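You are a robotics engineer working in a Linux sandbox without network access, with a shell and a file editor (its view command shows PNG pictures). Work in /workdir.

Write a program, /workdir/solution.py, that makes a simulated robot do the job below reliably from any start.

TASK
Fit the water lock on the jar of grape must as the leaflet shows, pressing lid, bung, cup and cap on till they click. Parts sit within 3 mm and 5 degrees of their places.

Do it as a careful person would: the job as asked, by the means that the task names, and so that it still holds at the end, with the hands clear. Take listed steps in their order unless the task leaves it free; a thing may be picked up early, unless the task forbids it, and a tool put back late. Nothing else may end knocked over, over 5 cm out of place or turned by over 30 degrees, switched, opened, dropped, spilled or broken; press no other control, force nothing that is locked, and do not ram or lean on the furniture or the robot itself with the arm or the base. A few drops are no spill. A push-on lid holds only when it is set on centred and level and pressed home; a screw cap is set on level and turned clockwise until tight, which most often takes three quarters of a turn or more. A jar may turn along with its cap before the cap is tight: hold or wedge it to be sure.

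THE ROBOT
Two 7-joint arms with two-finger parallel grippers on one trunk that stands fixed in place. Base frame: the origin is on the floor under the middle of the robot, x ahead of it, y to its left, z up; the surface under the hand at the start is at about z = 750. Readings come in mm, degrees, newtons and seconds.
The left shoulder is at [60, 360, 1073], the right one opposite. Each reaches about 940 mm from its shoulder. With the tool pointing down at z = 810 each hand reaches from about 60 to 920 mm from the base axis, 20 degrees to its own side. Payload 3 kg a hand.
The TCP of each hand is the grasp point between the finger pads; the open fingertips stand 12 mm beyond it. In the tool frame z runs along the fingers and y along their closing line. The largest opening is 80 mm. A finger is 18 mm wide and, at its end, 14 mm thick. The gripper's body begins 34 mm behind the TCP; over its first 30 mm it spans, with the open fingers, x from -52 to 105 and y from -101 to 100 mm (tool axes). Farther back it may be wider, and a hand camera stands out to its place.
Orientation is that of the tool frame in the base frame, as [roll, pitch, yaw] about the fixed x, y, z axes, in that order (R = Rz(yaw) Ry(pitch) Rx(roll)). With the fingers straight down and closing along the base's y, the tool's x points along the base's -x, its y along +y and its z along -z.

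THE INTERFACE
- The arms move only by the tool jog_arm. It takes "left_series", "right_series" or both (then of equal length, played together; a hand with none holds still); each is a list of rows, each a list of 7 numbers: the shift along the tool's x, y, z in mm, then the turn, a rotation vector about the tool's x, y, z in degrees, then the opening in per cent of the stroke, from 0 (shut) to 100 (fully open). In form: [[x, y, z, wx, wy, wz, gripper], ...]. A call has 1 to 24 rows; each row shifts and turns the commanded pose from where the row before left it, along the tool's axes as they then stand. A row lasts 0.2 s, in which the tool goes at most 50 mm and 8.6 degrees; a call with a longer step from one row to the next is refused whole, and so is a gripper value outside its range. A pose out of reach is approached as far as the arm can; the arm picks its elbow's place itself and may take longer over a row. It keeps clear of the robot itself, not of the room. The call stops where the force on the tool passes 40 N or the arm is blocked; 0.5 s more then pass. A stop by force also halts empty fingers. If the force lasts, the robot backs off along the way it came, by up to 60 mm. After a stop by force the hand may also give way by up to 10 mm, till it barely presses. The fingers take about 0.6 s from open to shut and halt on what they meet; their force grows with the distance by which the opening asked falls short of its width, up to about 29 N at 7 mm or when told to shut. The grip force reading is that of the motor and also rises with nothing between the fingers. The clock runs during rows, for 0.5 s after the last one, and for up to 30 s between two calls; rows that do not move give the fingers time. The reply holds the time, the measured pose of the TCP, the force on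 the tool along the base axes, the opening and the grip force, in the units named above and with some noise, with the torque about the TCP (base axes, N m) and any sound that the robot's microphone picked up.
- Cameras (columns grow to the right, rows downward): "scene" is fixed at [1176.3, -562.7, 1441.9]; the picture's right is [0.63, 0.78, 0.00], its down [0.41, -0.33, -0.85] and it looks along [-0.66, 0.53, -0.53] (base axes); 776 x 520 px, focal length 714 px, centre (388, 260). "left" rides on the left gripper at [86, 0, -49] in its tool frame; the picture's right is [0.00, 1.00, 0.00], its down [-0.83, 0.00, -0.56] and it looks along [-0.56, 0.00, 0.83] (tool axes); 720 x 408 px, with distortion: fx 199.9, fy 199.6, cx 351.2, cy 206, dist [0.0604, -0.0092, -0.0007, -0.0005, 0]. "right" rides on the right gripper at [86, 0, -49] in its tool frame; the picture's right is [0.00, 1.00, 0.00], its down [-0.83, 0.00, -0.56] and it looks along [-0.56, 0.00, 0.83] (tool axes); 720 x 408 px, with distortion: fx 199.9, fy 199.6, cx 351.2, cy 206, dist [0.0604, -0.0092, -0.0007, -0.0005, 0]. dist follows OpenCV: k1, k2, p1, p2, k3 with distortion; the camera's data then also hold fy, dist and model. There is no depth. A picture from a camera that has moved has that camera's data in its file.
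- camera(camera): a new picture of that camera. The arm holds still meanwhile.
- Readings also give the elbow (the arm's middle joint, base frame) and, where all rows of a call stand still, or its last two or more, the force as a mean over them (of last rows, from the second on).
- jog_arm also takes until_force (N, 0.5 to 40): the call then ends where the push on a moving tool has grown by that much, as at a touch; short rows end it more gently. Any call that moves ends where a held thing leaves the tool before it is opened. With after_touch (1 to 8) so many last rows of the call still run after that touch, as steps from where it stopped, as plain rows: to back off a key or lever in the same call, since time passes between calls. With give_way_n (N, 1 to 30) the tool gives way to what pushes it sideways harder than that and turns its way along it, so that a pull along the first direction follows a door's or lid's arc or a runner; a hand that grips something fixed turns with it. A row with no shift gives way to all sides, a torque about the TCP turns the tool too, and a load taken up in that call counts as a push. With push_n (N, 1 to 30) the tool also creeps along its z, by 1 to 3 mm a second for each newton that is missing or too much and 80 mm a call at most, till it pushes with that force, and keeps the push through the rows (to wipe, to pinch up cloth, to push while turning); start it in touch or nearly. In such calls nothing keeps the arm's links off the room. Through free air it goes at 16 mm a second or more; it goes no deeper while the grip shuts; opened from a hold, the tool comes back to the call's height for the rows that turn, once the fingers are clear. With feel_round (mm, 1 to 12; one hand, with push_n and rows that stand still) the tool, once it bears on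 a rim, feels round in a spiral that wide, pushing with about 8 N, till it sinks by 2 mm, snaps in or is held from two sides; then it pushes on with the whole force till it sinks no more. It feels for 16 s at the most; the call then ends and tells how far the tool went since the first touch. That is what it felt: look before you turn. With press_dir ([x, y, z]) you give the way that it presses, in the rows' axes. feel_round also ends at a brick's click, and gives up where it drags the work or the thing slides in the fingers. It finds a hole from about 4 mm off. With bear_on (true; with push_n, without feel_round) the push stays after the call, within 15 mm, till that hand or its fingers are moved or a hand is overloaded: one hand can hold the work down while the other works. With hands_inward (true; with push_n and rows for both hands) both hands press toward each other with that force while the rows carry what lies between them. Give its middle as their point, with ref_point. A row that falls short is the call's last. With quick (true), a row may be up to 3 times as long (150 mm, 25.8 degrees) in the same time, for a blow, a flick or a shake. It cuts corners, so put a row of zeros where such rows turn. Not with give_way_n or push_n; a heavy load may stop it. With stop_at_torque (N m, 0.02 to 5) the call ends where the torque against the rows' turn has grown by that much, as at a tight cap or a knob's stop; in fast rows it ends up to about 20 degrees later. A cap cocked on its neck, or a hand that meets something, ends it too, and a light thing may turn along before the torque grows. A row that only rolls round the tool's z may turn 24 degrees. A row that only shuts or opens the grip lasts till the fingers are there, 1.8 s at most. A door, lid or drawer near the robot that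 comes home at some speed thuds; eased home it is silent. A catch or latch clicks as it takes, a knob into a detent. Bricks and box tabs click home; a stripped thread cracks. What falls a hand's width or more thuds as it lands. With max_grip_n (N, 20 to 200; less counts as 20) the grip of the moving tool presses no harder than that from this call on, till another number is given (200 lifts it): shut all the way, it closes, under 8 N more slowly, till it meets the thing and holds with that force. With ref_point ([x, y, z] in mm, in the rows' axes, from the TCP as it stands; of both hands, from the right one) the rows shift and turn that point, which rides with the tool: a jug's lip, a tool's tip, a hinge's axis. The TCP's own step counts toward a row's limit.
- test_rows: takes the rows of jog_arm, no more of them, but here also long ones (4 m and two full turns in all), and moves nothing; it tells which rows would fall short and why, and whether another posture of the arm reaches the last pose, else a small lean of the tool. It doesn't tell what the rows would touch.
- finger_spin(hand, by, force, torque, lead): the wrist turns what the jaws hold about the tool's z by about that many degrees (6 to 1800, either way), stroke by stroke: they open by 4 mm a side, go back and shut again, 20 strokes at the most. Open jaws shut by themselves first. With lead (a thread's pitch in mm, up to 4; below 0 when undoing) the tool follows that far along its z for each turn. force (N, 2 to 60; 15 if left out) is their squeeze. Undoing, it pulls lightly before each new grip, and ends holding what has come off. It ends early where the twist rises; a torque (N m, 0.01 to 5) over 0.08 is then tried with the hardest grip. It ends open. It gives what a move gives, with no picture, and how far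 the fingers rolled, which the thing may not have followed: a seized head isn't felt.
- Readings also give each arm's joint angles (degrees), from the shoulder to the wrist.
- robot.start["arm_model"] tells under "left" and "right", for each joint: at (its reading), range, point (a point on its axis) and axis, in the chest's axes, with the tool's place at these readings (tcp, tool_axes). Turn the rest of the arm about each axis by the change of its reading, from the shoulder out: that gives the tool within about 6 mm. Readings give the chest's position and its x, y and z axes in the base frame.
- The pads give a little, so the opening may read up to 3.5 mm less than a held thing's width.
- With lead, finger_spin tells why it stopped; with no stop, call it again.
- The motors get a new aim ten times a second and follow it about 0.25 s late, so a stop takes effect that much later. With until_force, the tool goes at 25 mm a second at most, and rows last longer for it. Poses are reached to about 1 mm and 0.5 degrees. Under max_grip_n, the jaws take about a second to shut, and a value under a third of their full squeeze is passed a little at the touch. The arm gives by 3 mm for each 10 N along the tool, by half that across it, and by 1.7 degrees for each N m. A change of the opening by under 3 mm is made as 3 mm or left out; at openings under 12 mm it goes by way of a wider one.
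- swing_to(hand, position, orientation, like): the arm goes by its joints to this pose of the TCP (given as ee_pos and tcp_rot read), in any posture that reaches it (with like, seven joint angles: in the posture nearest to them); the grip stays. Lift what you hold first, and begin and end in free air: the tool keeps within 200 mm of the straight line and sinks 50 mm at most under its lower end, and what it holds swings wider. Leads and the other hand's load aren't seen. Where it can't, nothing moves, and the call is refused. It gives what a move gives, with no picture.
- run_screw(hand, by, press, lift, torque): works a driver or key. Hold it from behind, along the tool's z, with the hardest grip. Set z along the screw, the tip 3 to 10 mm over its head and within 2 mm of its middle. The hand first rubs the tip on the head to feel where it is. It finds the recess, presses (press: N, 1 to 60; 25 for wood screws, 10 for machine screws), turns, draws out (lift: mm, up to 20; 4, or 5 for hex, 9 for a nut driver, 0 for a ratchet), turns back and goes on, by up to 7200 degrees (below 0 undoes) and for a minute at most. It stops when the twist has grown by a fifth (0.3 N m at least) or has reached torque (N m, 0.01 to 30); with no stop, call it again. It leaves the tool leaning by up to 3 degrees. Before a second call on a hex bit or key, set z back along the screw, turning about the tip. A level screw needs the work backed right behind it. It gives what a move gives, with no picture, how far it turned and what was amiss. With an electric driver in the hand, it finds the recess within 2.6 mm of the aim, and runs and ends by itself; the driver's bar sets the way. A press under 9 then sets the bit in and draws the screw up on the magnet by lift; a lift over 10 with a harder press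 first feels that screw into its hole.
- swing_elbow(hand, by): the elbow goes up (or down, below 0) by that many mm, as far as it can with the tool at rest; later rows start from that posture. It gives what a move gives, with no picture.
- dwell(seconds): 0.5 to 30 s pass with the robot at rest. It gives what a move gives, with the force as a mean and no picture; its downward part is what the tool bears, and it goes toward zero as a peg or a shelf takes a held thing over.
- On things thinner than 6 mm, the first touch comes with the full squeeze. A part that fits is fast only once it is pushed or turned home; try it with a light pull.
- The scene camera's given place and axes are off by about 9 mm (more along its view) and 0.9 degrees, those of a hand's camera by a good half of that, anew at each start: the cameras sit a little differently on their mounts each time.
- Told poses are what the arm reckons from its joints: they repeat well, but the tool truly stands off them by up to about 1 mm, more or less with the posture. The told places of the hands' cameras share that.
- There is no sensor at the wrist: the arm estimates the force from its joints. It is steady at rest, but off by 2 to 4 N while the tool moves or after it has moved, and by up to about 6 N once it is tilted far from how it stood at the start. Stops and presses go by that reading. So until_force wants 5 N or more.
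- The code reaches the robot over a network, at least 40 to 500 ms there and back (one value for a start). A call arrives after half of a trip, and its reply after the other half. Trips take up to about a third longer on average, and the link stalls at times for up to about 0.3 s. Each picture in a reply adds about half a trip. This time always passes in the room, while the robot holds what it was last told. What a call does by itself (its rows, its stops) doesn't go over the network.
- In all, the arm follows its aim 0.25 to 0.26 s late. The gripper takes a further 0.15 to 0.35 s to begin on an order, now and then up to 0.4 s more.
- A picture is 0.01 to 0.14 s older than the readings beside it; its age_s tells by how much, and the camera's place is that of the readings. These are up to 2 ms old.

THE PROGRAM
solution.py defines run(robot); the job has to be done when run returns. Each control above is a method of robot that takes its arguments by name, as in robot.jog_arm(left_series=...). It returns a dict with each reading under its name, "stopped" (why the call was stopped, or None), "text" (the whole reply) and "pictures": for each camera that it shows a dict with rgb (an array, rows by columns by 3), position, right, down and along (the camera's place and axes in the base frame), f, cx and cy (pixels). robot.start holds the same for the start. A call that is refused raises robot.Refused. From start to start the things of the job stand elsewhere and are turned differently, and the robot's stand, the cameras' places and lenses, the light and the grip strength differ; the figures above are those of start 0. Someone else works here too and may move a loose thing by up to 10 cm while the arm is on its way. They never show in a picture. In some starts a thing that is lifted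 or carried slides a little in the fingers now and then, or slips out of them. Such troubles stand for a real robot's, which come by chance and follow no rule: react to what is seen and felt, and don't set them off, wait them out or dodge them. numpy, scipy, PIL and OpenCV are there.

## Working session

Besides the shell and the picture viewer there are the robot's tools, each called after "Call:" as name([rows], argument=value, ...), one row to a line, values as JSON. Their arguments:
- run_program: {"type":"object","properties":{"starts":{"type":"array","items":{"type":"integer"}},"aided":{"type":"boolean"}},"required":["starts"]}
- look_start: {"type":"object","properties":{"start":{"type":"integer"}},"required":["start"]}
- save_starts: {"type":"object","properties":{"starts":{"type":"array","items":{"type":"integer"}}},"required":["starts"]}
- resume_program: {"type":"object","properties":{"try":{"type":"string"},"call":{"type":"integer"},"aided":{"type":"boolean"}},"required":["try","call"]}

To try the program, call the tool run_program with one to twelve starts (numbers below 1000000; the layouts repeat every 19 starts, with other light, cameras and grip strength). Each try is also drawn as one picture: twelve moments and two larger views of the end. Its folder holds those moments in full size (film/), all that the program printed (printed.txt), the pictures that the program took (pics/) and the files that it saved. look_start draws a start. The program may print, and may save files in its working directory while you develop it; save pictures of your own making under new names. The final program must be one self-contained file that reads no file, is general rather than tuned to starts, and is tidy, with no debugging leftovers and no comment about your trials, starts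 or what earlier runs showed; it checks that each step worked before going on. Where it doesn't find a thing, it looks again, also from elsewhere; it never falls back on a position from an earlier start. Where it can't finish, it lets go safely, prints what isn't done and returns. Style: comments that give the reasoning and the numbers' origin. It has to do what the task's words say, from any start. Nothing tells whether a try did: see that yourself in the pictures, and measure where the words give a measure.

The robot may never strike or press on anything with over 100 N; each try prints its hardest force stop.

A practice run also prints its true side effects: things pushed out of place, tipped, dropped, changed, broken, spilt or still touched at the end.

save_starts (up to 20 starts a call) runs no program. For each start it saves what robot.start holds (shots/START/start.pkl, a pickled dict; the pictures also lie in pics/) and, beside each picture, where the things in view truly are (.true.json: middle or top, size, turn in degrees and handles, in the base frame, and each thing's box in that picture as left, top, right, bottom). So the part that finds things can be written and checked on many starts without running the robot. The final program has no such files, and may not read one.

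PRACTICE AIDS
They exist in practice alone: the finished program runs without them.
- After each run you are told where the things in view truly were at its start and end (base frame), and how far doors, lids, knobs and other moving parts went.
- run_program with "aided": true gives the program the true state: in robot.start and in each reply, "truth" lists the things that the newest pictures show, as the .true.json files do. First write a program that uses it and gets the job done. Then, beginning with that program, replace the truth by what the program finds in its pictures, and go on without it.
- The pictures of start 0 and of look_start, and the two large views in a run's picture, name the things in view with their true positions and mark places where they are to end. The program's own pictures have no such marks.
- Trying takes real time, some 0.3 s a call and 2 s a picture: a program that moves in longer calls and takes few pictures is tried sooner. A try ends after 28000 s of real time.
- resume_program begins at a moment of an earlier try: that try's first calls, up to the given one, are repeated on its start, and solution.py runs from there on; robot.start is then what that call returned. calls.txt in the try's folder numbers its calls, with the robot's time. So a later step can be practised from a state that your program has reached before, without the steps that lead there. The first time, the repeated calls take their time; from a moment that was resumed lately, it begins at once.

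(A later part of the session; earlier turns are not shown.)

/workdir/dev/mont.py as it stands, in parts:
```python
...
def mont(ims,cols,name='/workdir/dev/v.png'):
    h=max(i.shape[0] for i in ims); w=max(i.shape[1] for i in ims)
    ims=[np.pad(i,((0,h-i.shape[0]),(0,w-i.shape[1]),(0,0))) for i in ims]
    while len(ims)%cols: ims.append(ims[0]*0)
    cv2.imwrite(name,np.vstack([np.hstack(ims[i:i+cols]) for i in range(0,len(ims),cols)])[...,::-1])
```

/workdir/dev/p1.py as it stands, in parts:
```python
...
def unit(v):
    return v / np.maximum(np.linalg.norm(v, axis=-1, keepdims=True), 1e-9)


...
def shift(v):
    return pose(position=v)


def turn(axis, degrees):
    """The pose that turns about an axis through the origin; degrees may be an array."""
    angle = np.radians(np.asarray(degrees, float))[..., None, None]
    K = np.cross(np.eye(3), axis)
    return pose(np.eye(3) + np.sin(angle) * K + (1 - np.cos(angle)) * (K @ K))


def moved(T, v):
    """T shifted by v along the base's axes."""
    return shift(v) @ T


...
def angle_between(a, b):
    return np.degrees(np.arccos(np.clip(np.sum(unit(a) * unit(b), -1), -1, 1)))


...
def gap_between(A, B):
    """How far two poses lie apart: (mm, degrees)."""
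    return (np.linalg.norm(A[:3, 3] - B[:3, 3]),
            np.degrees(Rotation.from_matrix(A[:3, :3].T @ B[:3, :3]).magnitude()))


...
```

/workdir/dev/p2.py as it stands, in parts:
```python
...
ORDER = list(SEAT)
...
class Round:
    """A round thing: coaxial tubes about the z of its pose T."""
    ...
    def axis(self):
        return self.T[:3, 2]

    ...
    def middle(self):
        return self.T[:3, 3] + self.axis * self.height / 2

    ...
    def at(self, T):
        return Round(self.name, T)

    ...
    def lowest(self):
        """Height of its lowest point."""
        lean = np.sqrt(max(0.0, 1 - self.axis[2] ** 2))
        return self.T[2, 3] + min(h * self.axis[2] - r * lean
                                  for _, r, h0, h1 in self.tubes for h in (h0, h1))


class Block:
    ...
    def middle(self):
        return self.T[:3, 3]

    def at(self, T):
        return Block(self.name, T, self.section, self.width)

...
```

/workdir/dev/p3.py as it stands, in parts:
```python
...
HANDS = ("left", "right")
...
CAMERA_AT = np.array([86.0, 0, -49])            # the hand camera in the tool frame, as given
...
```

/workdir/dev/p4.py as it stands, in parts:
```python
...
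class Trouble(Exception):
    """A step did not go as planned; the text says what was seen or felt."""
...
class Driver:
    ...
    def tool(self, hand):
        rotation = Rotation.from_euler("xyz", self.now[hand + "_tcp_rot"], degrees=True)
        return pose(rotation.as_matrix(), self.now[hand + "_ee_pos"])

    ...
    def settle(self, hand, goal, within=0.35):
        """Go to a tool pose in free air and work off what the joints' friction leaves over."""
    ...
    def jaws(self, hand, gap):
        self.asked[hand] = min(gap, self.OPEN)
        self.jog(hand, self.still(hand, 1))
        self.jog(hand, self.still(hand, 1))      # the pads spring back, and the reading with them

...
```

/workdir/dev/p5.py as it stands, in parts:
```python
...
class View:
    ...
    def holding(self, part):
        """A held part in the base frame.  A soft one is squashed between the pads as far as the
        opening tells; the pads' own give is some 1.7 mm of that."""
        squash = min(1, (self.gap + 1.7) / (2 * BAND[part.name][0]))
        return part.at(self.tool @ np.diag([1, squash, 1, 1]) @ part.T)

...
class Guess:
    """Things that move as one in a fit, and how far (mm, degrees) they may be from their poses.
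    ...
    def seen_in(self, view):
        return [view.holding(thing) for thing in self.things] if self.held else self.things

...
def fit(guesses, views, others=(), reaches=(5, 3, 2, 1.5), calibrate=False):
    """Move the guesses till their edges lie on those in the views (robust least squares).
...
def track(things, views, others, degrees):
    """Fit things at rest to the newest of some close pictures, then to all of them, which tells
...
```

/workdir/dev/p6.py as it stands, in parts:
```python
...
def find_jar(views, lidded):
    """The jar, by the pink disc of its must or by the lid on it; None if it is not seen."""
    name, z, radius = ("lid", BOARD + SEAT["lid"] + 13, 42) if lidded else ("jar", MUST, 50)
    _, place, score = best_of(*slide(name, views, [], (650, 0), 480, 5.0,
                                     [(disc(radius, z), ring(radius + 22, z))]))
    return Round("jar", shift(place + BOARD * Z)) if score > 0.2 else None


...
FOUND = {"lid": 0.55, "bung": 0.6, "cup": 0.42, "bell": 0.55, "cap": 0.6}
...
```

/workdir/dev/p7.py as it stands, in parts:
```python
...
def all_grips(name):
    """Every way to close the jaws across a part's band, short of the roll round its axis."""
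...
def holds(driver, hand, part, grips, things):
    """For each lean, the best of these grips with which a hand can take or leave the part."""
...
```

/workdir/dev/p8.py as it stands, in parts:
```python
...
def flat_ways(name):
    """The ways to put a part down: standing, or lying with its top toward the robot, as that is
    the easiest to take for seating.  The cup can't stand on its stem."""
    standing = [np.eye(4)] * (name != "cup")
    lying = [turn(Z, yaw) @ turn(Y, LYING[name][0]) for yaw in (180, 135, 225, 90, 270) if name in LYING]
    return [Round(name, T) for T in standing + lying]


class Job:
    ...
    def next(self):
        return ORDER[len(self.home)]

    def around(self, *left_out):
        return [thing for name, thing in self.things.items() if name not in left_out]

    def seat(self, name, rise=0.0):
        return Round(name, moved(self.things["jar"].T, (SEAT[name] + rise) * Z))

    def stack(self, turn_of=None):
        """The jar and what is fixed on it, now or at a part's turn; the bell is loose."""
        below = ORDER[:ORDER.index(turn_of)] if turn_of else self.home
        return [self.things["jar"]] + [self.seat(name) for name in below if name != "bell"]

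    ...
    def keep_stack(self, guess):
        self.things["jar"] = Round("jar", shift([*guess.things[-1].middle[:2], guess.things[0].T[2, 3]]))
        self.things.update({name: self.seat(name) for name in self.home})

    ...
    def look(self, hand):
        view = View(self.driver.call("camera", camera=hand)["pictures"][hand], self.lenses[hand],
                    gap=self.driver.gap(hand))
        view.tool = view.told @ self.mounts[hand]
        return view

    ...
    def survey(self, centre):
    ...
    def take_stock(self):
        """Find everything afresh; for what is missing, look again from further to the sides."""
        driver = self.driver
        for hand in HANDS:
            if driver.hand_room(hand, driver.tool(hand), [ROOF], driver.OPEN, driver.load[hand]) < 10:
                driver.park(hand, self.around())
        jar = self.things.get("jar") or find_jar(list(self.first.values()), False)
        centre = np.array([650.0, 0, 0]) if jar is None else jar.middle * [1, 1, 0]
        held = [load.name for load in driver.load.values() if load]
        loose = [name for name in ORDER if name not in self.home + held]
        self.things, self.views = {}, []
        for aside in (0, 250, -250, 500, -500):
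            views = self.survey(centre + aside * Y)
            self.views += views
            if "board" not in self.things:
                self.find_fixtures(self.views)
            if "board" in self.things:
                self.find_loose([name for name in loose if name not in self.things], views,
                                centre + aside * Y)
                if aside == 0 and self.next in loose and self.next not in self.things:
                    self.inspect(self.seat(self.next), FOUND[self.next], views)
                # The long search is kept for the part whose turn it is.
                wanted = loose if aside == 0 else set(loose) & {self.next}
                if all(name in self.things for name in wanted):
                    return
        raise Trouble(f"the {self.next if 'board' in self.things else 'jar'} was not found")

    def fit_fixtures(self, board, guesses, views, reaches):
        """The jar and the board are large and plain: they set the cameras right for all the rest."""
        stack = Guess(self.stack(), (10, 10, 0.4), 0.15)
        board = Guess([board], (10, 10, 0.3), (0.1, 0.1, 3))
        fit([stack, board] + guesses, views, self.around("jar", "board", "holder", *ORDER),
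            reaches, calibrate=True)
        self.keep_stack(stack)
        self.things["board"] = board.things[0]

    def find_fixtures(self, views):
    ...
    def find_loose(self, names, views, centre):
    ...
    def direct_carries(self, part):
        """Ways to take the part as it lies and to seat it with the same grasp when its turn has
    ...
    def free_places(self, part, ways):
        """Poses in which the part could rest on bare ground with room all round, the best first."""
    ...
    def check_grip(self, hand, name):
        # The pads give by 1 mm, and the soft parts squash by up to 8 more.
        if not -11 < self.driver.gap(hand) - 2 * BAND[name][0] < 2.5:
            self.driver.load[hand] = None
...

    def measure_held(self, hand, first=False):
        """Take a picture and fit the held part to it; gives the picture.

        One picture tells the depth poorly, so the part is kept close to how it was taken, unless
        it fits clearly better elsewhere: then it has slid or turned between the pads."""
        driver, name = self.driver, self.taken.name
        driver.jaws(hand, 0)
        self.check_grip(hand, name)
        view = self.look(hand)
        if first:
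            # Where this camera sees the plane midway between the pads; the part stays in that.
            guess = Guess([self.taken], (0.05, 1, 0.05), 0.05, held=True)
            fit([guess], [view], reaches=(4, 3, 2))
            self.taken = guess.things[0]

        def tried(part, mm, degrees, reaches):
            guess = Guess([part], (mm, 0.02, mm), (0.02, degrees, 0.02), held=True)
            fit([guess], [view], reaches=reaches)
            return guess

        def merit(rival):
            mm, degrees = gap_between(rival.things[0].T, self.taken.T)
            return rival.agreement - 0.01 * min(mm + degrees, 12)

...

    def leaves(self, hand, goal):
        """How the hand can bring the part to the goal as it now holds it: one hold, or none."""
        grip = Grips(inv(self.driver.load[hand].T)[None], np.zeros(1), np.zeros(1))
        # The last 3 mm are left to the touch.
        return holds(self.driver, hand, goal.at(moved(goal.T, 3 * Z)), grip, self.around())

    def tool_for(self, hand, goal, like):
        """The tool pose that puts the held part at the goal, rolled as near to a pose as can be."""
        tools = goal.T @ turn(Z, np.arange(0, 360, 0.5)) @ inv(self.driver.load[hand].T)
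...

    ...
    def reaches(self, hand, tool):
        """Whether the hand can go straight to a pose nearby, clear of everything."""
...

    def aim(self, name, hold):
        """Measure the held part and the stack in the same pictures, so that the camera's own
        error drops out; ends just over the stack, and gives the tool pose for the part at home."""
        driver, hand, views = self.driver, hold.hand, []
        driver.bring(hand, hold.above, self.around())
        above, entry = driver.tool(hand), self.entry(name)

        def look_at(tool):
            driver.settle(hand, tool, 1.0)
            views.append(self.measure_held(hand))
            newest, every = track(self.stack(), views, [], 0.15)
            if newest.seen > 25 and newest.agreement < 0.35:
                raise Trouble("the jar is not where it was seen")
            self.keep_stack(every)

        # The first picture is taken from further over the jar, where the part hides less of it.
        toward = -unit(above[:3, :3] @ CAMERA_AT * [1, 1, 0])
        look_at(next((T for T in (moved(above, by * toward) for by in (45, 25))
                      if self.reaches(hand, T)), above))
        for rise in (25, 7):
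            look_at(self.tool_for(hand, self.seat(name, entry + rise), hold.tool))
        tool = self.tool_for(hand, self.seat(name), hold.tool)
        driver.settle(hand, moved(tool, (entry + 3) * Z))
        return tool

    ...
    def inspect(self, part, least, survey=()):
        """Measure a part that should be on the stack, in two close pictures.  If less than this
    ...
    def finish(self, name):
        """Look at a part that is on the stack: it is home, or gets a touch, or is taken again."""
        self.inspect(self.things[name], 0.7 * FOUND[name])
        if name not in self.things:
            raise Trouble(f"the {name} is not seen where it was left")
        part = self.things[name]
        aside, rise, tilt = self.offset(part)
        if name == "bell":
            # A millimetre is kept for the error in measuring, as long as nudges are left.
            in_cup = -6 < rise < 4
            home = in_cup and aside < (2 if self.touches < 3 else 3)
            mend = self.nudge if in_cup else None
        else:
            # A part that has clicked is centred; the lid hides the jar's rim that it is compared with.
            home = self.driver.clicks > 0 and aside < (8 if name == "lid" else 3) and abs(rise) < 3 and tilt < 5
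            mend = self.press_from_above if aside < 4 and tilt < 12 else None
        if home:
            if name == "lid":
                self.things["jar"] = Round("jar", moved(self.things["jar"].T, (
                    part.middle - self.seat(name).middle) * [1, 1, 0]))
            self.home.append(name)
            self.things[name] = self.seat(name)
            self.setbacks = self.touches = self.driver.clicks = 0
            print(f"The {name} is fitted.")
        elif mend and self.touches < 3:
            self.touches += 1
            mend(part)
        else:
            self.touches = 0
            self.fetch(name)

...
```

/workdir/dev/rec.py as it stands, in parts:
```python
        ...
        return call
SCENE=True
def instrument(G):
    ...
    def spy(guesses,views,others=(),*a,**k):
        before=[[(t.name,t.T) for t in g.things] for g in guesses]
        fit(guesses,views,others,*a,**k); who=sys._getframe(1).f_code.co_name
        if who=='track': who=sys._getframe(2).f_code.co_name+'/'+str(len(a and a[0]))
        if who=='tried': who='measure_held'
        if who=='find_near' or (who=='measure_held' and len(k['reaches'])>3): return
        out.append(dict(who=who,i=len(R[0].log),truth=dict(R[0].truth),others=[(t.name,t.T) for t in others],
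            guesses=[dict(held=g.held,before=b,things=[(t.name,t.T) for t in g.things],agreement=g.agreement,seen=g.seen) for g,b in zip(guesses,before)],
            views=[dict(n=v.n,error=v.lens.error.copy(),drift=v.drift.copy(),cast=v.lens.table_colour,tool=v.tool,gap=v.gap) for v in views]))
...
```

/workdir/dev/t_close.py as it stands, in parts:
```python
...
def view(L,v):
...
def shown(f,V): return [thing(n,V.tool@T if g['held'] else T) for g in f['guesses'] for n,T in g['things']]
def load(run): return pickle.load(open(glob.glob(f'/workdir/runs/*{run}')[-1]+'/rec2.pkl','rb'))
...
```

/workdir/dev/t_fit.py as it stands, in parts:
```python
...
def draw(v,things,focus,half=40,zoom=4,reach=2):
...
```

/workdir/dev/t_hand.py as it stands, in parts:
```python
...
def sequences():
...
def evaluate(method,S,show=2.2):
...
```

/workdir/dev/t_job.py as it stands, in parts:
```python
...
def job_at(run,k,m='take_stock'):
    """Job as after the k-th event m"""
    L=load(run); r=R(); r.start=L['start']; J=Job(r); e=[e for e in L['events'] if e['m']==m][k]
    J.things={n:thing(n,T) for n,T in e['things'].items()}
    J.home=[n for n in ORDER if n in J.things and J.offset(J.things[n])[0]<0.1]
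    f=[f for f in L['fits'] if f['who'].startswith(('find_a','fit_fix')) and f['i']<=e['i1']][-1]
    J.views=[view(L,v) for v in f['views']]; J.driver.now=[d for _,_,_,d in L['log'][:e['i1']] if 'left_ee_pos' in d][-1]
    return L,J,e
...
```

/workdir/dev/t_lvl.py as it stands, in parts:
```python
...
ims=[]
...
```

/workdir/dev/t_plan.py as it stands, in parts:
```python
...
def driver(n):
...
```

View /workdir/dev/v.png

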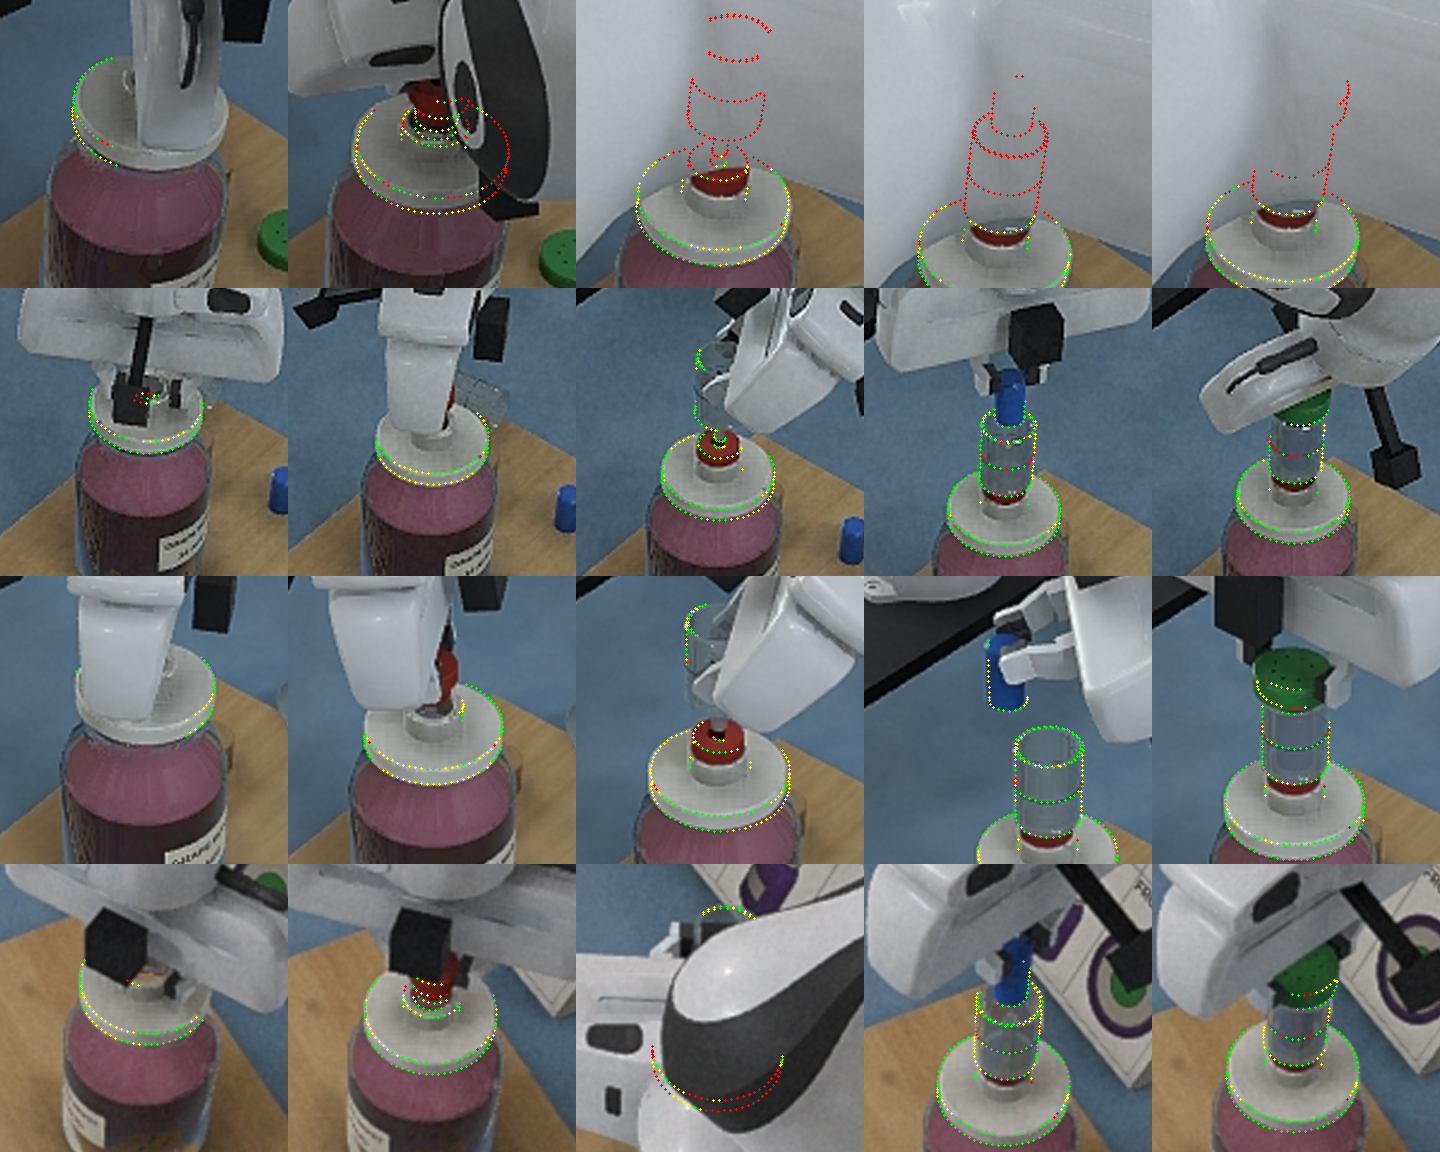

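```bash
cd /workdir/dev; python - <<'P'
from t_close import *
L=load('016_start70'); ims=[]
tk=[e for e in L['events'] if e['m']=='take' and e['args'][0]=='cap'][0]
for f in L['fits']:
    if tk['i0']<=f['i']<=tk['i1']+12 and f['who'] in('measure_held','measure_loose/4','measure_loose/3'):
        V=view(L,f['views'][-1]); g=f['guesses'][0]; T=[V.holding(Round(n,T)) if g['held'] else Round(n,T) for n,T in g['things']]
        tr=f['truth']['cap']
        print(f['who'],f['i'],round(g['agreement'],2),g['seen'],((T[0].middle-tr['centre'])@V.tool[:3,:3]).round(1),tr['tilt'],V.gap)
        if f['who']!='measure_loose/3': ims.append(draw(V,T,T[0],half=72,zoom=2))
for run in('016_start73','016_start86'):
    L=load(run)
    for f in [f for f in L['fits'] if f['who']=='look_at/4' and len(f['guesses'][0]['things'])==4 and f['guesses'][0]['agreement']<.35][:2]:
        V=view(L,f['views'][-1]); T=shown(f,V); g=f['guesses'][0]; print(run,g['agreement'],g['seen'])
        im=draw(V,T,T[-1].at(moved(T[-1].T,45*Z)),half=144,zoom=1); ims.append(im)
mont(ims,5)
P
```

```text
measure_loose/4 270 0.98 103.0 [ 0.8 -1.5 -0.6] 0 65.9
measure_loose/3 270 0.96 103.0 [ 0.8 -1.5 -0.5] 0 65.9
measure_loose/4 272 0.95 125.0 [ 1.1 -1.7 -0.9] 0 65.9
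measure_loose/3 272 0.96 228.0 [ 1.  -1.6 -0.8] 0 65.9
measure_loose/4 278 0.84 128.0 [ 1.2 -1.3 -1. ] 0 65.9
measure_loose/3 278 0.91 357.0 [ 1.  -1.6 -0.8] 0 65.9
measure_held 284 0.11 78.0 [ 2.9 -0.2 -1. ] 0 47.7
measure_held 284 0.18 76.0 [ 2.7 -0.2 -1.2] 0 47.7
measure_held 295 0.56 71.0 [ 5.8 -0.  -5.3] 3 47.7
016_start73 0.1899794868209398 83.0
016_start86 0.323772077827618 116.0
016_start86 0.2694938432709562 118.0
```

View /workdir/dev/v.png

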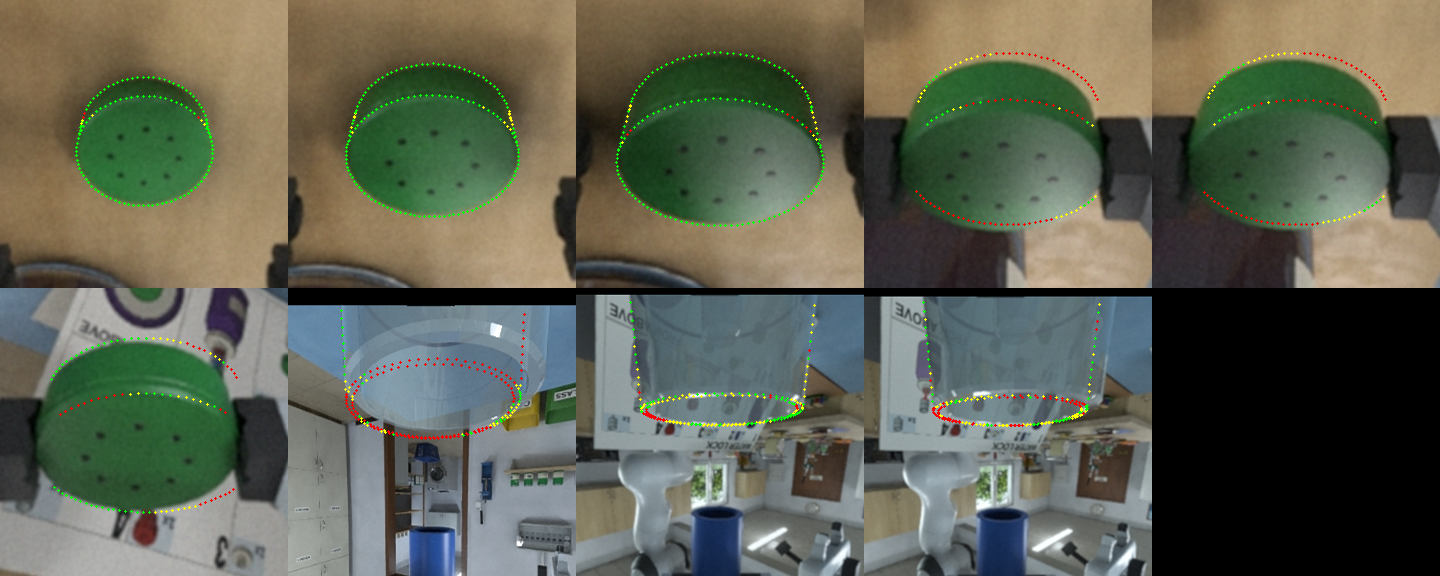

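```bash
cd /workdir/dev; sed -i "s/f\['who'\].startswith(('find_a','fit_fix'))/f['who'].startswith(('find_a','fit_fix'))/" t_job.py; python - <<'P'
from t_job import *
L,J,e=job_at('016_start74',-1); print({n:(t.middle.round(1),t.T[:3,2].round(2)) for n,t in J.things.items()}, e['truth']['bung'])
p=J.things['bung']; print('lowest',p.lowest(),angle_between(p.axis,Z))
grips=all_grips('bung'); print(len(grips.poses),np.unique(grips.leans))
takes=[h for hand in HANDS for h in holds(J.driver,hand,p,grips,J.around('bung'))]; print([(round(h.cost,1),h.hand[0],int(h.lean)) for h in takes])
for drop in('bell','board','leaflet','cup','holder','lid','jar'):
    takes=[h for hand in HANDS for h in holds(J.driver,hand,p,grips,J.around('bung',drop))]; print(drop,[(round(float(h.cost),1),h.hand[0],int(h.lean)) for h in takes][:8])
ims=[draw(V,list(J.things.values()),p,half=40,zoom=4) for V in J.views[:4]]
for n,kw,_,d in L['log']:
    if d.get('stopped') or 'heard' in d['text']: print(n,d.get('stopped'),[l for l in d['text'].splitlines() if l.startswith('heard')],d.get('right_ee_pos'))
mont(ims,4)
print('--- 73')
L,J,e=job_at('016_start73',2)
(h,(n,Tl,tool,taken)),=e['load'].items(); J.driver.load[h]=Round(n,Tl); print(h,Tl.round(2),J.things['jar'].T[:3,3])
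print(J.leaves(h,J.seat('bell',30)))
part=Round(n,tool@Tl)
for pl in itertools.islice(J.free_places(part,flat_ways(n)),0,30,6): print(pl.middle.round())
P
```

```text
{'jar': (array([680.7, -24.6, 841.4]), array([0., 0., 1.])), 'lid': (array([680.7, -24.6, 928.4]), array([0., 0., 1.])), 'board': (array([660.6, -24.4, 749.5]), array([-0.,  0.,  1.])), 'leaflet': (array([844.2, 196.8, 750.8]), array([0., 0., 1.])), 'holder': (array([ 720.7, -150.4,  772. ]), array([0., 0., 1.])), 'bung': (array([499.9, 103.3, 763. ]), array([-0., -0., -1.])), 'cup': (array([ 781.6, -193.9,  778.7]), array([-0.96,  0.26,  0.  ])), 'bell': (array([595.3,  -2.7, 778. ]), array([-0.,  0.,  1.])), 'cap': (array([ 520.5, -145. ,  762.5]), array([-0.21,  0.01,  0.98]))} {'name': 'rubber bung', 'centre': [500.0, 103.0, 763.0], 'size': [34.0, 34.0, 26.0], 'yaw': -159.0, 'tilt': 180, 'foot_top_z': [750.0, 776.0]}
lowest 750.0 180.0
1678 [-150 -140 -130 -120 -110 -100  -90  -80  -70  -60  -50  -40  -30  -20
  -10    0   10   20   30   40   50   60   70   80   90  100  110  120
  130  140  150]
[(np.float64(3.6), 'l', 130), (np.float64(1.6), 'l', 140), (np.float64(3.5), 'r', 130), (np.float64(1.5), 'r', 140)]
bell [(3.6, 'l', 130), (1.6, 'l', 140), (3.5, 'r', 130), (1.5, 'r', 140)]
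board [(3.6, 'l', 130), (1.5, 'l', 140), (3.5, 'r', 130), (1.5, 'r', 140)]
leaflet [(3.6, 'l', 130), (1.6, 'l', 140), (3.5, 'r', 130), (1.5, 'r', 140)]
cup [(3.6, 'l', 130), (1.6, 'l', 140), (3.5, 'r', 130), (1.5, 'r', 140)]
holder [(3.6, 'l', 130), (1.6, 'l', 140), (3.5, 'r', 130), (1.5, 'r', 140)]
lid [(3.6, 'l', 130), (1.6, 'l', 140), (3.5, 'r', 130), (1.5, 'r', 140)]
jar [(3.6, 'l', 130), (1.6, 'l', 140), (3.5, 'r', 130), (1.5, 'r', 140)]Traceback (most recent call last):
  File "<stdin>", line 8, in <module>
  File "/workdir/dev/t_fit.py", line 9, in draw
    P,n,f,w,o=match_edges(v,t,things,reach)
              ~~~~~~~~~~~^^^^^^^^^^^^^^^^^^
  File "<string>", line 827, in match_edges
  File "<string>", line 771, in tint
KeyError: 'holder'
```

View /workdir/dev/v.png

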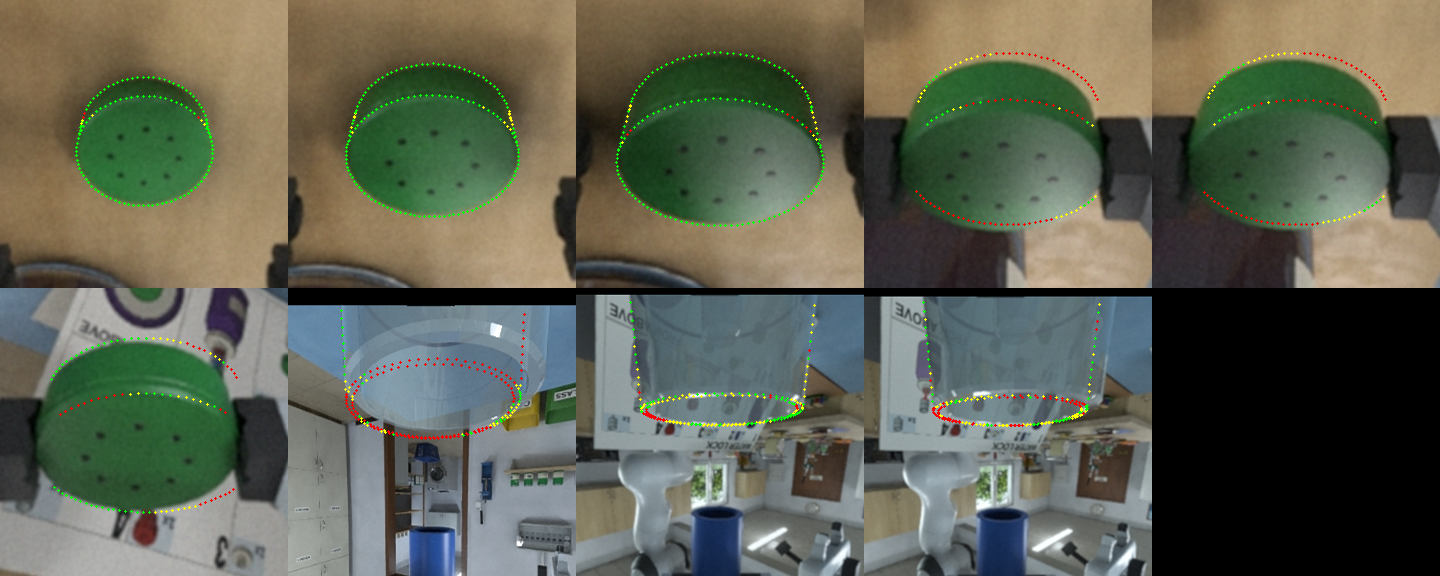

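```bash
cd /workdir/dev; python - <<'P'
from t_job import *
L,J,e=job_at('016_start73',2)
(h,(n,Tl,tool,taken)),=e['load'].items(); J.driver.load[h]=Round(n,Tl); print(h,Tl.round(2),J.things['jar'].T[:3,3],J.home,list(J.things))
print(J.leaves(h,J.seat('bell',30)))
for drop in list(J.things):
    t=J.things.pop(drop)
    if drop!='jar': print(drop,[round(x.cost,1) for x in J.leaves(h,J.seat('bell',30))],t.middle.round())
    J.things[drop]=t
part=Round(n,tool@Tl)
for pl in itertools.islice(J.free_places(part,flat_ways(n)),0,30,6): print(pl.middle.round())
L=load('016_start75'); e=[e for e in L['events'] if e['m']=='take'][0]
for n,kw,_,d in L['log'][e['i1']-9:e['i1']]: print(n,{k:(len(v) if isinstance(v,list) else v) for k,v in kw.items()},d.get('right_ee_pos'),d.get('right_wrist_force'),d.get('right_finger_gap'),d.get('stopped'),[l for l in d['text'].splitlines() if l.startswith('heard')])
print(e['truth']['cup'])
L=load('016_start74')
for n,kw,_,d in L['log']:
    if d.get('stopped') or 'heard' in d['text']: print(n,d.get('stopped'),[l for l in d['text'].splitlines() if l.startswith('heard')],d.get('right_ee_pos'),d.get('right_finger_gap'))
P
```

```text
right [[-0.5  -0.   -0.86 30.58]
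 [-0.    1.   -0.    1.5 ]
 [ 0.86 -0.   -0.5  27.1 ]
 [ 0.    0.    0.    1.  ]] [ 570.39209064 -124.12162337  758.50335094] ['lid', 'bung', 'cup'] ['jar', 'lid', 'bung', 'cup', 'board', 'leaflet', 'holder', 'cap']
[]
lid [] [ 570. -124.  928.]
bung [] [ 570. -124.  942.]
cup [] [ 570. -124.  970.]
board [] [ 590. -125.  750.]
leaflet [np.float64(0.0)] [ 170. -164.  750.]
holder [] [532.   1. 772.]
cap [] [645.  89. 764.]
[ 570. -474.  770.]
[ 620. -399.  770.]
[ 520. -399.  770.]
[ 645. -524.  770.]
jog_arm {'right_series': 1} [840.4, -209.3, 774.2] [1.1, 1.4, -0.5] 68.1 None []
jog_arm {'right_series': 1} [841.2, -208.5, 773.9] [0.7, 0.1, 0.4] 68.1 None []
camera {'camera': 'right'} None None None None []
jog_arm {'right_series': 1} [841.3, -208.3, 773.0] [0.8, -0.1, -0.3] 41.1 None []
jog_arm {'right_series': 1} [841.3, -208.3, 773.1] [0.6, -0.1, -0.1] 41.1 None []
jog_arm {'right_series': 12, 'until_force': 10} [841.0, -208.4, 810.6] [0.8, -0.5, -1.5] 30.0 stopped in row 9 (right hand): the held thing left the tool; the commanded pose is now the measured one []
jog_arm {'right_series': 1} [841.0, -208.4, 810.6] [1.1, -0.7, -1.4] 51.4 None []
jog_arm {'right_series': 1} [841.0, -208.4, 810.6] [0.9, -0.5, -1.7] 51.4 None []
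jog_arm {'right_series': 5} [840.4, -208.7, 865.3] [2.9, 0.9, -0.8] 51.4 None []
{'name': 'water lock cup', 'centre': [841.0, -205.0, 771.0], 'size': [42.0, 42.0, 81.0], 'yaw': 117.0, 'tilt': 90, 'foot_top_z': [747.0, 795.0]}
jog_arm stopped in row 9 (left hand): the force on the tool changed by as much as was asked; the commanded pose now lies on the row's line, as far along as the tool got [] [507.5, -471.6, 1179.2] 80.1
jog_arm None ['heard: snap'] [507.0, -471.4, 1179.4] 80.1
swing_to stopped (right hand): the held thing left the tool; the commanded pose is now the measured one ['heard: thud'] [531.2, 82.4, 971.5] 0.0
```

```bash
cd /workdir/dev; cat > t_hand2.py <<'P'
from t_hand import *
def make(gain1,gain2,low2,xs1=0.3,ps1=3,always=False):
  def new(taken,view,first):
    y=1 if first else 0.02
    def tried(part,x,z,degrees,reaches):
        g=Guess([part],(x,y,z),(0.02,degrees,0.02),held=True); fit([g],[view],reaches=reaches); return g
    def merit(g):
        return g.agreement-0.01*min(sum(gap_between(g.things[0].T,taken.T)),12)
    guess=tried(taken,0.4,0.4,0.6,(3,2,1.5)); kept=guess.things[0] if first else taken
    def at(x,z,p): return taken.at(shift([x,0,z])@turn(Y,p)@taken.T)
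    if guess.agreement<0.85 or always:
        best=max((tried(at(0,z,p),xs1,2.5,ps1,(5,3,2,1.5)) for z in(-3,0,3,6,10) for p in(-6,0,6)),key=merit)
        if merit(best)>guess.agreement+gain1: guess=best; kept=best.things[0]
    if guess.agreement<low2*FOUND[taken.name]:
        best=max((tried(at(x,z,p),2.5,2.5,4,(6,4,3,2,1.5)) for x in (-6,0,6) for z in(-6,0,6,12) for p in(-24,-12,0,12,24)),key=merit)
        if merit(best)>guess.agreement+gain2: guess=best; kept=best.things[0]
    return guess,kept
  return new
if __name__=='__main__':
  S=sequences()
  evaluate(make(*eval(sys.argv[1])),S)
P
(python t_hand2.py "0.05,0.15,0.85" > a.txt 2>&1 &  python t_hand2.py "0.02,0.15,0.85,0.5,2,True" > b.txt 2>&1; wait); cut -c1-300 a.txt; echo; cut -c1-300 b.txt
```

```text
59 bell (0.6 -1.8 t0 a0.93) (0.2 -3.3 t-4 a0.88)
61 lid S(-0.8 0.2 t4 a0.91) (-0.7 0.2 t2 a0.88) (0.0 -0.3 t2 a0.85) (0.8 -0.6 t-1 a0.96)
61 cup S(-0.1 -1.6 t-2 a0.49) (-1.2 -1.0 t-1 a0.25) (-2.0 -0.8 t-0 a0.26) (-1.4 -0.1 t0 a0.27)
63 cup (0.8 -0.1 t1 a0.68) S(1.5 -3.0 t-0 a0.69) (1.8 -3.3 t-0 a0.68) (1.9 -3.1 t0 a0.66)
65 lid S(-0.4 0.3 t4 a0.85) (-1.2 -0.3 t2 a0.88) (-0.9 0.4 t2 a0.87) (-0.9 -0.9 t0 a0.93)
67 bung S(-1.3 0.4 t2 a1.00) (-2.6 0.3 t-0 a0.99) (-2.7 0.2 t-0 a0.99) (-3.3 -0.2 t-0 a1.00)
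67 bell (2.0 -1.2 t1 a0.98) (0.8 -0.7 t-2 a0.58) (0.9 -0.3 t-2 a0.63) S(-0.9 0.9 t14 a0.61) S(1.5 -1.4 t-1 a0.97)
68 bell (0.5 -0.3 t-1 a0.87) S(0.2 0.7 t2 a0.97) (-0.0 0.9 t-7 a0.96) (-0.1 0.8 t-6 a0.95)
80 lid S(0.3 -0.3 t4 a0.83) (-0.0 0.1 t2 a0.73) (0.3 0.6 t2 a0.74) S(0.8 -1.2 t-2 a0.95)
69 lid S(-0.5 -0.1 t4 a0.93) (-0.5 -0.3 t2 a0.90) (0.0 -0.2 t2 a0.88) (0.5 -1.3 t0 a0.87)
70 cap (2.2 1.0 t2 a0.92) (0.5 0.2 t-4 a0.94) (0.1 0.5 t-4 a0.90) (0.4 0.3 t-4 a0.88)
73 bell S(2.8 -3.9 t-1 a0.80) (1.0 -4.1 t-1 a0.91)
75 cup S(-1.5 -2.2 t3 a0.72) (0.3 -1.4 t-0 a0.61)
86 cup (-0.0 -1.5 t0 a0.65) (1.2 -2.2 t0 a0.34) (1.0 -1.6 t0 a0.36) (1.0 -2.2 t0 a0.38)
rms [1.02 1.02 1.37 1.35] max [ 3.3  2.6  4.1 14.4] 336

59 bell (0.6 -1.8 t0 a0.93) (-0.3 -2.6 t-3 a0.99)
61 lid S(-0.9 0.2 t3 a0.91) (-0.7 0.2 t1 a0.88) (0.0 -0.3 t1 a0.85) (0.8 -0.6 t-1 a0.96)
61 cup S(0.2 -1.7 t-1 a0.51) (-1.0 -1.0 t-2 a0.27) (-1.6 -0.8 t-1 a0.27) (-1.2 -0.1 t-1 a0.29)
63 lid S(-2.1 -0.3 t-3 a0.93) (-1.7 -0.2 t1 a0.87) (-1.4 -0.5 t0 a0.87) (-0.7 -1.8 t-1 a0.96)
66 bell (0.4 -1.6 t0 a0.99) S(3.6 -2.7 t1 a0.94) (3.4 -2.6 t2 a0.94) (3.4 -2.4 t2 a0.94)
67 bung S(-1.7 0.8 t2 a1.00) (-3.0 0.6 t0 a0.99) (-3.0 0.5 t0 a0.99) (-3.6 0.1 t0 a1.00)
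67 bell (2.0 -1.2 t1 a0.98) (0.8 -0.7 t-2 a0.58) (0.9 -0.3 t-2 a0.63) S(-5.9 7.6 t15 a0.74) S(1.5 -1.4 t-1 a0.98)
68 bell S(0.4 -0.4 t2 a0.95) S(0.1 0.8 t2 a0.97) (-0.1 0.9 t-7 a0.96) (-0.1 0.8 t-6 a0.95)
69 bell (0.4 -0.7 t-1 a0.99) S(0.9 -0.9 t2 a0.81) (0.1 -1.3 t5 a0.76) (0.7 -1.2 t5 a0.79)
70 cap (2.2 1.0 t2 a0.92) (0.5 0.2 t-4 a0.94) (0.1 0.5 t-4 a0.90) (0.4 0.3 t-4 a0.88)
73 bell (2.6 -3.8 t-1 a0.81) (0.8 -4.0 t-1 a0.92)
86 cup (-0.0 -1.5 t0 a0.65) (1.2 -2.2 t0 a0.34) (1.0 -1.6 t0 a0.36) (1.0 -2.2 t0 a0.38)
rms [1.1  1.02 1.42 1.43] max [ 5.9  2.6  7.6 15.3] 336
```

```bash
cd /workdir/dev; sed -i 's/0.01\*min(sum(gap_between(g.things\[0\].T,taken.T)),12)/0.01*min(sum(gap_between(g.things[0].T,taken.T)),20)/' t_hand2.py; (python t_hand2.py "0.1,0.1,0.85" > a.txt 2>&1 &  python t_hand2.py "0.07,0.07,0.85,0.3,2" > b.txt 2>&1; wait); cut -c1-300 a.txt; echo; cut -c1-300 b.txt
```

```text
59 bell (0.6 -1.8 t0 a0.93) (0.2 -3.3 t-4 a0.88)
61 lid S(-0.8 0.2 t4 a0.91) (-0.7 0.2 t2 a0.88) (0.0 -0.3 t2 a0.85) (0.8 -0.6 t-1 a0.96)
61 cup (0.0 -2.4 t-0 a0.37) (-1.1 -1.7 t-2 a0.28) (-1.6 -1.3 t-1 a0.25) (-1.1 -0.3 t-1 a0.26)
63 cup (0.8 -0.1 t1 a0.68) S(1.5 -3.0 t-0 a0.69) (1.8 -3.3 t-0 a0.68) (1.9 -3.1 t0 a0.66)
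66 bell (0.4 -1.6 t0 a0.99) (2.8 -3.8 t0 a0.81) (3.0 -4.0 t0 a0.81) (3.0 -3.6 t0 a0.81)
67 bung S(-1.3 0.4 t2 a1.00) (-2.6 0.3 t-0 a0.99) (-2.7 0.2 t-0 a0.99) (-3.3 -0.2 t-0 a1.00)
67 bell (2.0 -1.2 t1 a0.98) (0.8 -0.7 t-2 a0.58) (0.9 -0.3 t-2 a0.63) S(-5.9 7.6 t15 a0.74) S(1.5 -1.4 t-1 a0.98)
68 bell (0.5 -0.3 t-1 a0.87) S(0.2 0.7 t2 a0.97) (-0.0 0.9 t-7 a0.96) (-0.1 0.8 t-6 a0.95)
70 cap (2.2 1.0 t2 a0.92) (0.5 0.2 t-4 a0.94) (0.1 0.5 t-4 a0.90) (0.4 0.3 t-4 a0.88)
73 bell (2.6 -2.8 t1 a0.70) (0.4 -3.6 t0 a0.92)
75 cup S(-1.5 -2.2 t3 a0.72) (-0.0 -1.6 t-1 a0.52)
86 cup (-0.0 -1.5 t0 a0.65) (1.2 -2.2 t0 a0.34) (1.0 -1.6 t0 a0.36) (1.0 -2.2 t0 a0.38)
rms [1.08 1.02 1.47 1.34] max [ 5.9  2.6  7.6 15.3] 336

59 bell (0.6 -1.8 t0 a0.93) (0.2 -3.3 t-4 a0.88)
61 lid S(-0.8 0.1 t3 a0.92) (-0.7 0.2 t1 a0.88) (0.1 -0.4 t1 a0.84) (0.9 -0.7 t-1 a0.97)
61 cup S(-0.1 -1.6 t-2 a0.49) (-1.2 -1.0 t-1 a0.25) (-1.9 -0.8 t-0 a0.25) (-1.4 -0.1 t0 a0.27)
63 cup (0.8 -0.1 t1 a0.68) S(1.5 -2.9 t-1 a0.67) (1.8 -3.2 t0 a0.68) (1.9 -3.1 t1 a0.66)
67 bung S(-1.3 0.4 t2 a1.00) (-2.7 0.3 t0 a0.99) (-2.7 0.2 t0 a0.99) (-3.3 -0.2 t0 a1.00)
67 bell (2.0 -1.2 t1 a0.98) (0.8 -0.7 t-2 a0.58) (0.9 -0.3 t-2 a0.63) S(-5.9 7.6 t15 a0.74) S(1.5 -1.4 t-1 a0.98)
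68 bell (0.5 -0.3 t-1 a0.87) S(0.2 0.7 t2 a0.94) (0.0 0.7 t-6 a0.89) (-0.0 0.7 t-5 a0.92)
69 lid S(-0.5 -0.1 t4 a0.93) (-0.5 -0.3 t2 a0.91) (0.0 -0.2 t2 a0.87) (0.5 -1.3 t0 a0.88)
70 cap (2.2 1.0 t2 a0.92) (0.5 0.2 t-4 a0.94) (0.1 0.5 t-4 a0.90) (0.4 0.3 t-4 a0.88)
73 bell (2.8 -3.9 t-1 a0.81) (1.0 -4.2 t-1 a0.92)
86 cup (-0.0 -1.5 t0 a0.65) (1.2 -2.2 t0 a0.34) (1.0 -1.6 t0 a0.36) (1.0 -2.2 t0 a0.38)
rms [1.06 1.02 1.43 1.34] max [ 5.9  2.6  7.6 15.3] 336
```

```bash
cd /workdir/dev; python - <<'P'
s=open('p8.py').read()
i=s.index('    def measure_held(self'); j=s.index('    def leaves(self')
s=s[:i]+'''    def measure_held(self, hand, first=False):
        """Take a picture and fit the held part to it; gives the picture."""
        driver, name = self.driver, self.taken.name
        driver.jaws(hand, 0)
        self.check_grip(hand, name)
        view = self.look(hand)
        guess, slid = fit_in_hand(self.taken, view, first)
        if guess.agreement < 0.5 * FOUND[name]:
            raise Trouble(f"the {name} is not seen as it should be in the hand")
        driver.load[hand] = guess.things[0]
        if first or slid:
            self.taken = guess.things[0]
        view.load = guess.seen_in(view)
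        return view

'''+s[j:]
a=s.index('        def look_at(tool):'); b=s.index('        tool = self.tool_for(hand, self.seat(name), hold.tool)\n        driver.settle(hand, moved(tool, (entry + 3) * Z))')
s=s[:a]+'''        def look_at(tool, least):
            driver.settle(hand, tool, 1.0)
            views.append(self.measure_held(hand))
            newest, every = track(self.stack(), views, [], 0.15)
            if newest.agreement > 0.35:
                self.keep_stack(every)
            elif newest.agreement > least or newest.seen < 25:
                views.pop()
            else:
                raise Trouble("the jar is not where it was seen")

        # The first picture has to show the stack well.  With the fingers down, the part hides less
        # of it from further over the jar; a hand that leans far sees more of it from further back.
        toward = -unit(above[:3, :3] @ CAMERA_AT * [1, 1, 0])
        steps = (45, 25) if angle_between(above[:3, 2], -Z) < 45 else (-70, -35)
        look_at(next((T for T in (moved(above, by * toward) for by in steps)
                      if self.reaches(hand, T)), above), 0.35)
        # From very close, the clear cup's faint edges often fit poorly; such a picture is left out.
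        for rise in (25, 7):
            look_at(self.tool_for(hand, self.seat(name, entry + rise), hold.tool), 0.15)
'''+s[b:]
a=s.index('        held = [load.name for load in driver.load.values() if load]'); b=s.index('    def fit_fixtures')
s=s[:a]+'''        if any(driver.load.values()):
            return self.find_jar_again(centre)
        loose = ORDER[len(self.home):]
        self.things, self.views = {}, []
        for aside in (0, 250, -250, 500, -500):
            views = self.survey(centre + aside * Y)
            self.views += views
            if "board" not in self.things:
                self.find_fixtures(self.views)
            if "board" in self.things:
                self.find_loose([name for name in loose if name not in self.things], views,
                                centre + aside * Y)
                if aside == 0 and self.next not in self.things:
                    self.inspect(self.seat(self.next), FOUND[self.next], views)
                # The long search is kept for the part whose turn it is.
                if self.next in self.things:
                    return
        raise Trouble(f"the {self.next if 'board' in self.things else 'jar'} was not found")

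    def find_jar_again(self, centre):
        """While one hand is full, the other's pictures are too few to find more than the jar."""
        views = self.survey(centre)
        jar = views and find_jar(views, "lid" in self.home)
        if not jar:
            raise Trouble("the jar was not found")
        self.things["jar"] = jar
        self.fit_fixtures(self.things["board"], [], views, (12, 9, 6, 4, 3, 2))

'''+s[b:]
s=s.replace("home = in_cup and aside < (2 if self.touches < 3 else 3)","home = in_cup and aside < (1.6 if self.touches < 2 else 2.5)")
s=s.replace("# A millimetre is kept for the error in measuring, as long as nudges are left.","# Of the 3 mm allowed, some are kept for the error in measuring, which is about 0.5 mm.")
s=s.replace("elif mend and self.touches < 3:","elif mend and self.touches < (6 if name == \"bell\" else 3):")
open('p8.py','w').write(s)

s=open('p6.py').read()
s+='''

def fit_in_hand(part, view, first):
    """Fit a held part (posed in the tool frame) to a picture; also tells whether it has shifted.

    One picture tells the depth poorly, and a highlight may pass for an edge, so the part is kept
    close to where it was unless it fits clearly better elsewhere.  Only the first picture may move
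    it sideways: that shows where this camera sees the plane midway between the pads."""
    def tried(x, z, pitch, freedom, reaches):
        across, along, degrees = freedom
        guess = Guess([part.at(shift([x, 0, z]) @ turn(Y, pitch) @ part.T)],
                      (across, 1 if first else 0.02, along), (0.02, degrees, 0.02), held=True)
        fit([guess], [view], reaches=reaches)
        return guess

    def merit(guess):
        return guess.agreement - 0.01 * min(sum(gap_between(guess.things[0].T, part.T)), 20)

    best = unmoved = tried(0, 0, 0, (0.4, 0.4, 0.6), (3, 2, 1.5))
    # A carried part slides along the fingers and turns a little; it goes further, and across them,
    # only as the jaws shut or when it is knocked.
    slides = itertools.product((0,), (-3, 0, 3, 6, 10), (-6, 0, 6))
    knocks = itertools.product((-6, 0, 6), (-6, 0, 6, 12), (-24, -12, 0, 12, 24))
    for starts, freedom, below in ((slides, (0.3, 2.5, 2), 0.85),
                                   (knocks, (2.5, 2.5, 4), (0.85 if first else 0.55) * FOUND[part.name])):
        if best.agreement < below:
            rival = max((tried(*start, freedom, (6, 4, 3, 2, 1.5)) for start in starts), key=merit)
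            if merit(rival) > best.agreement + 0.07:
                best = rival
    return best, best is not unmoved
'''
open('p6.py','w').write(s)
s=open('rec.py').read().replace("SCENE=True","SCENE=False").replace("len(k['reaches'])>3): return","len(k['reaches'])>3): return")
open('rec.py','w').write(s)
P
python - <<'P'
import sys; sys.path.insert(0,'/workdir/dev')
from t_job import *
# what leans are on offer for a bell lying on free ground?
L,J,e=job_at('016_start73',1); J.home=['lid','bung','cup']
for n in J.home: J.things[n]=J.seat(n)
part=J.things['bell']; print(part.middle.round(),part.axis.round(2))
print([(round(float(c),1),round(float(t.cost),1),t.hand[0],int(t.lean)) for c,t,l in J.direct_carries(part)])
for run,k in(('016_start86',0),('015_start64',1),('015_start80',1),('016_start73',0)):
    L,J,e=job_at(run,k); part=J.things['bell']; print(run,part.middle.round(),part.axis.round(2),[(round(float(c),1),round(float(t.cost),1),t.hand[0],int(t.lean)) for c,t,l in J.direct_carries(part)])
print(J.driver.arms['left'].low,J.driver.arms['left'].high)
P
```

```text
[696. 201. 761.] [-0.71 -0.7   0.  ]
[(3.3, 2.5, 'r', 60), (3.4, 2.5, 'l', 60), (3.4, 2.9, 'l', 70), (3.4, 2.3, 'l', 50), (3.4, 3.3, 'l', 80), (3.6, 2.5, 'r', 50), (3.6, 3.1, 'r', 70), (4.3, 3.1, 'l', 40), (7.2, 7.2, 'r', 80)]
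016_start86 [715. 167. 761.] [0.05 1.   0.  ] [(3.3, 2.8, 'l', 70), (3.3, 2.5, 'l', 60), (3.4, 2.4, 'l', 50), (3.4, 3.3, 'l', 80), (3.5, 3.2, 'l', 40)]
015_start64 [510. 166. 761.] [-1.   -0.02  0.  ] [(3.3, 2.5, 'r', 60), (3.4, 2.3, 'r', 50), (3.4, 2.9, 'r', 70), (3.4, 3.3, 'r', 80), (3.5, 3.2, 'r', 40), (3.5, 2.4, 'l', 50), (3.6, 3.3, 'l', 40), (4.4, 4.3, 'l', 80), (4.6, 4.1, 'l', 70), (4.8, 4.0, 'l', 60)]
015_start80 [ 595. -400.  761.] [-0.71 -0.71  0.  ] [(2.6, 2.4, 'r', 50), (3.4, 2.6, 'r', 60), (3.5, 3.2, 'r', 40), (3.6, 3.1, 'r', 70), (3.6, 3.6, 'r', 80)]
016_start73 [744.  86. 761.] [0.97 0.23 0.  ] [(4.8, 4.7, 'l', 80)]
[-164.  -99. -164.    6. -164.  -33. -209.] [164.  99. 164. 174. 164. 179. 119.]
```

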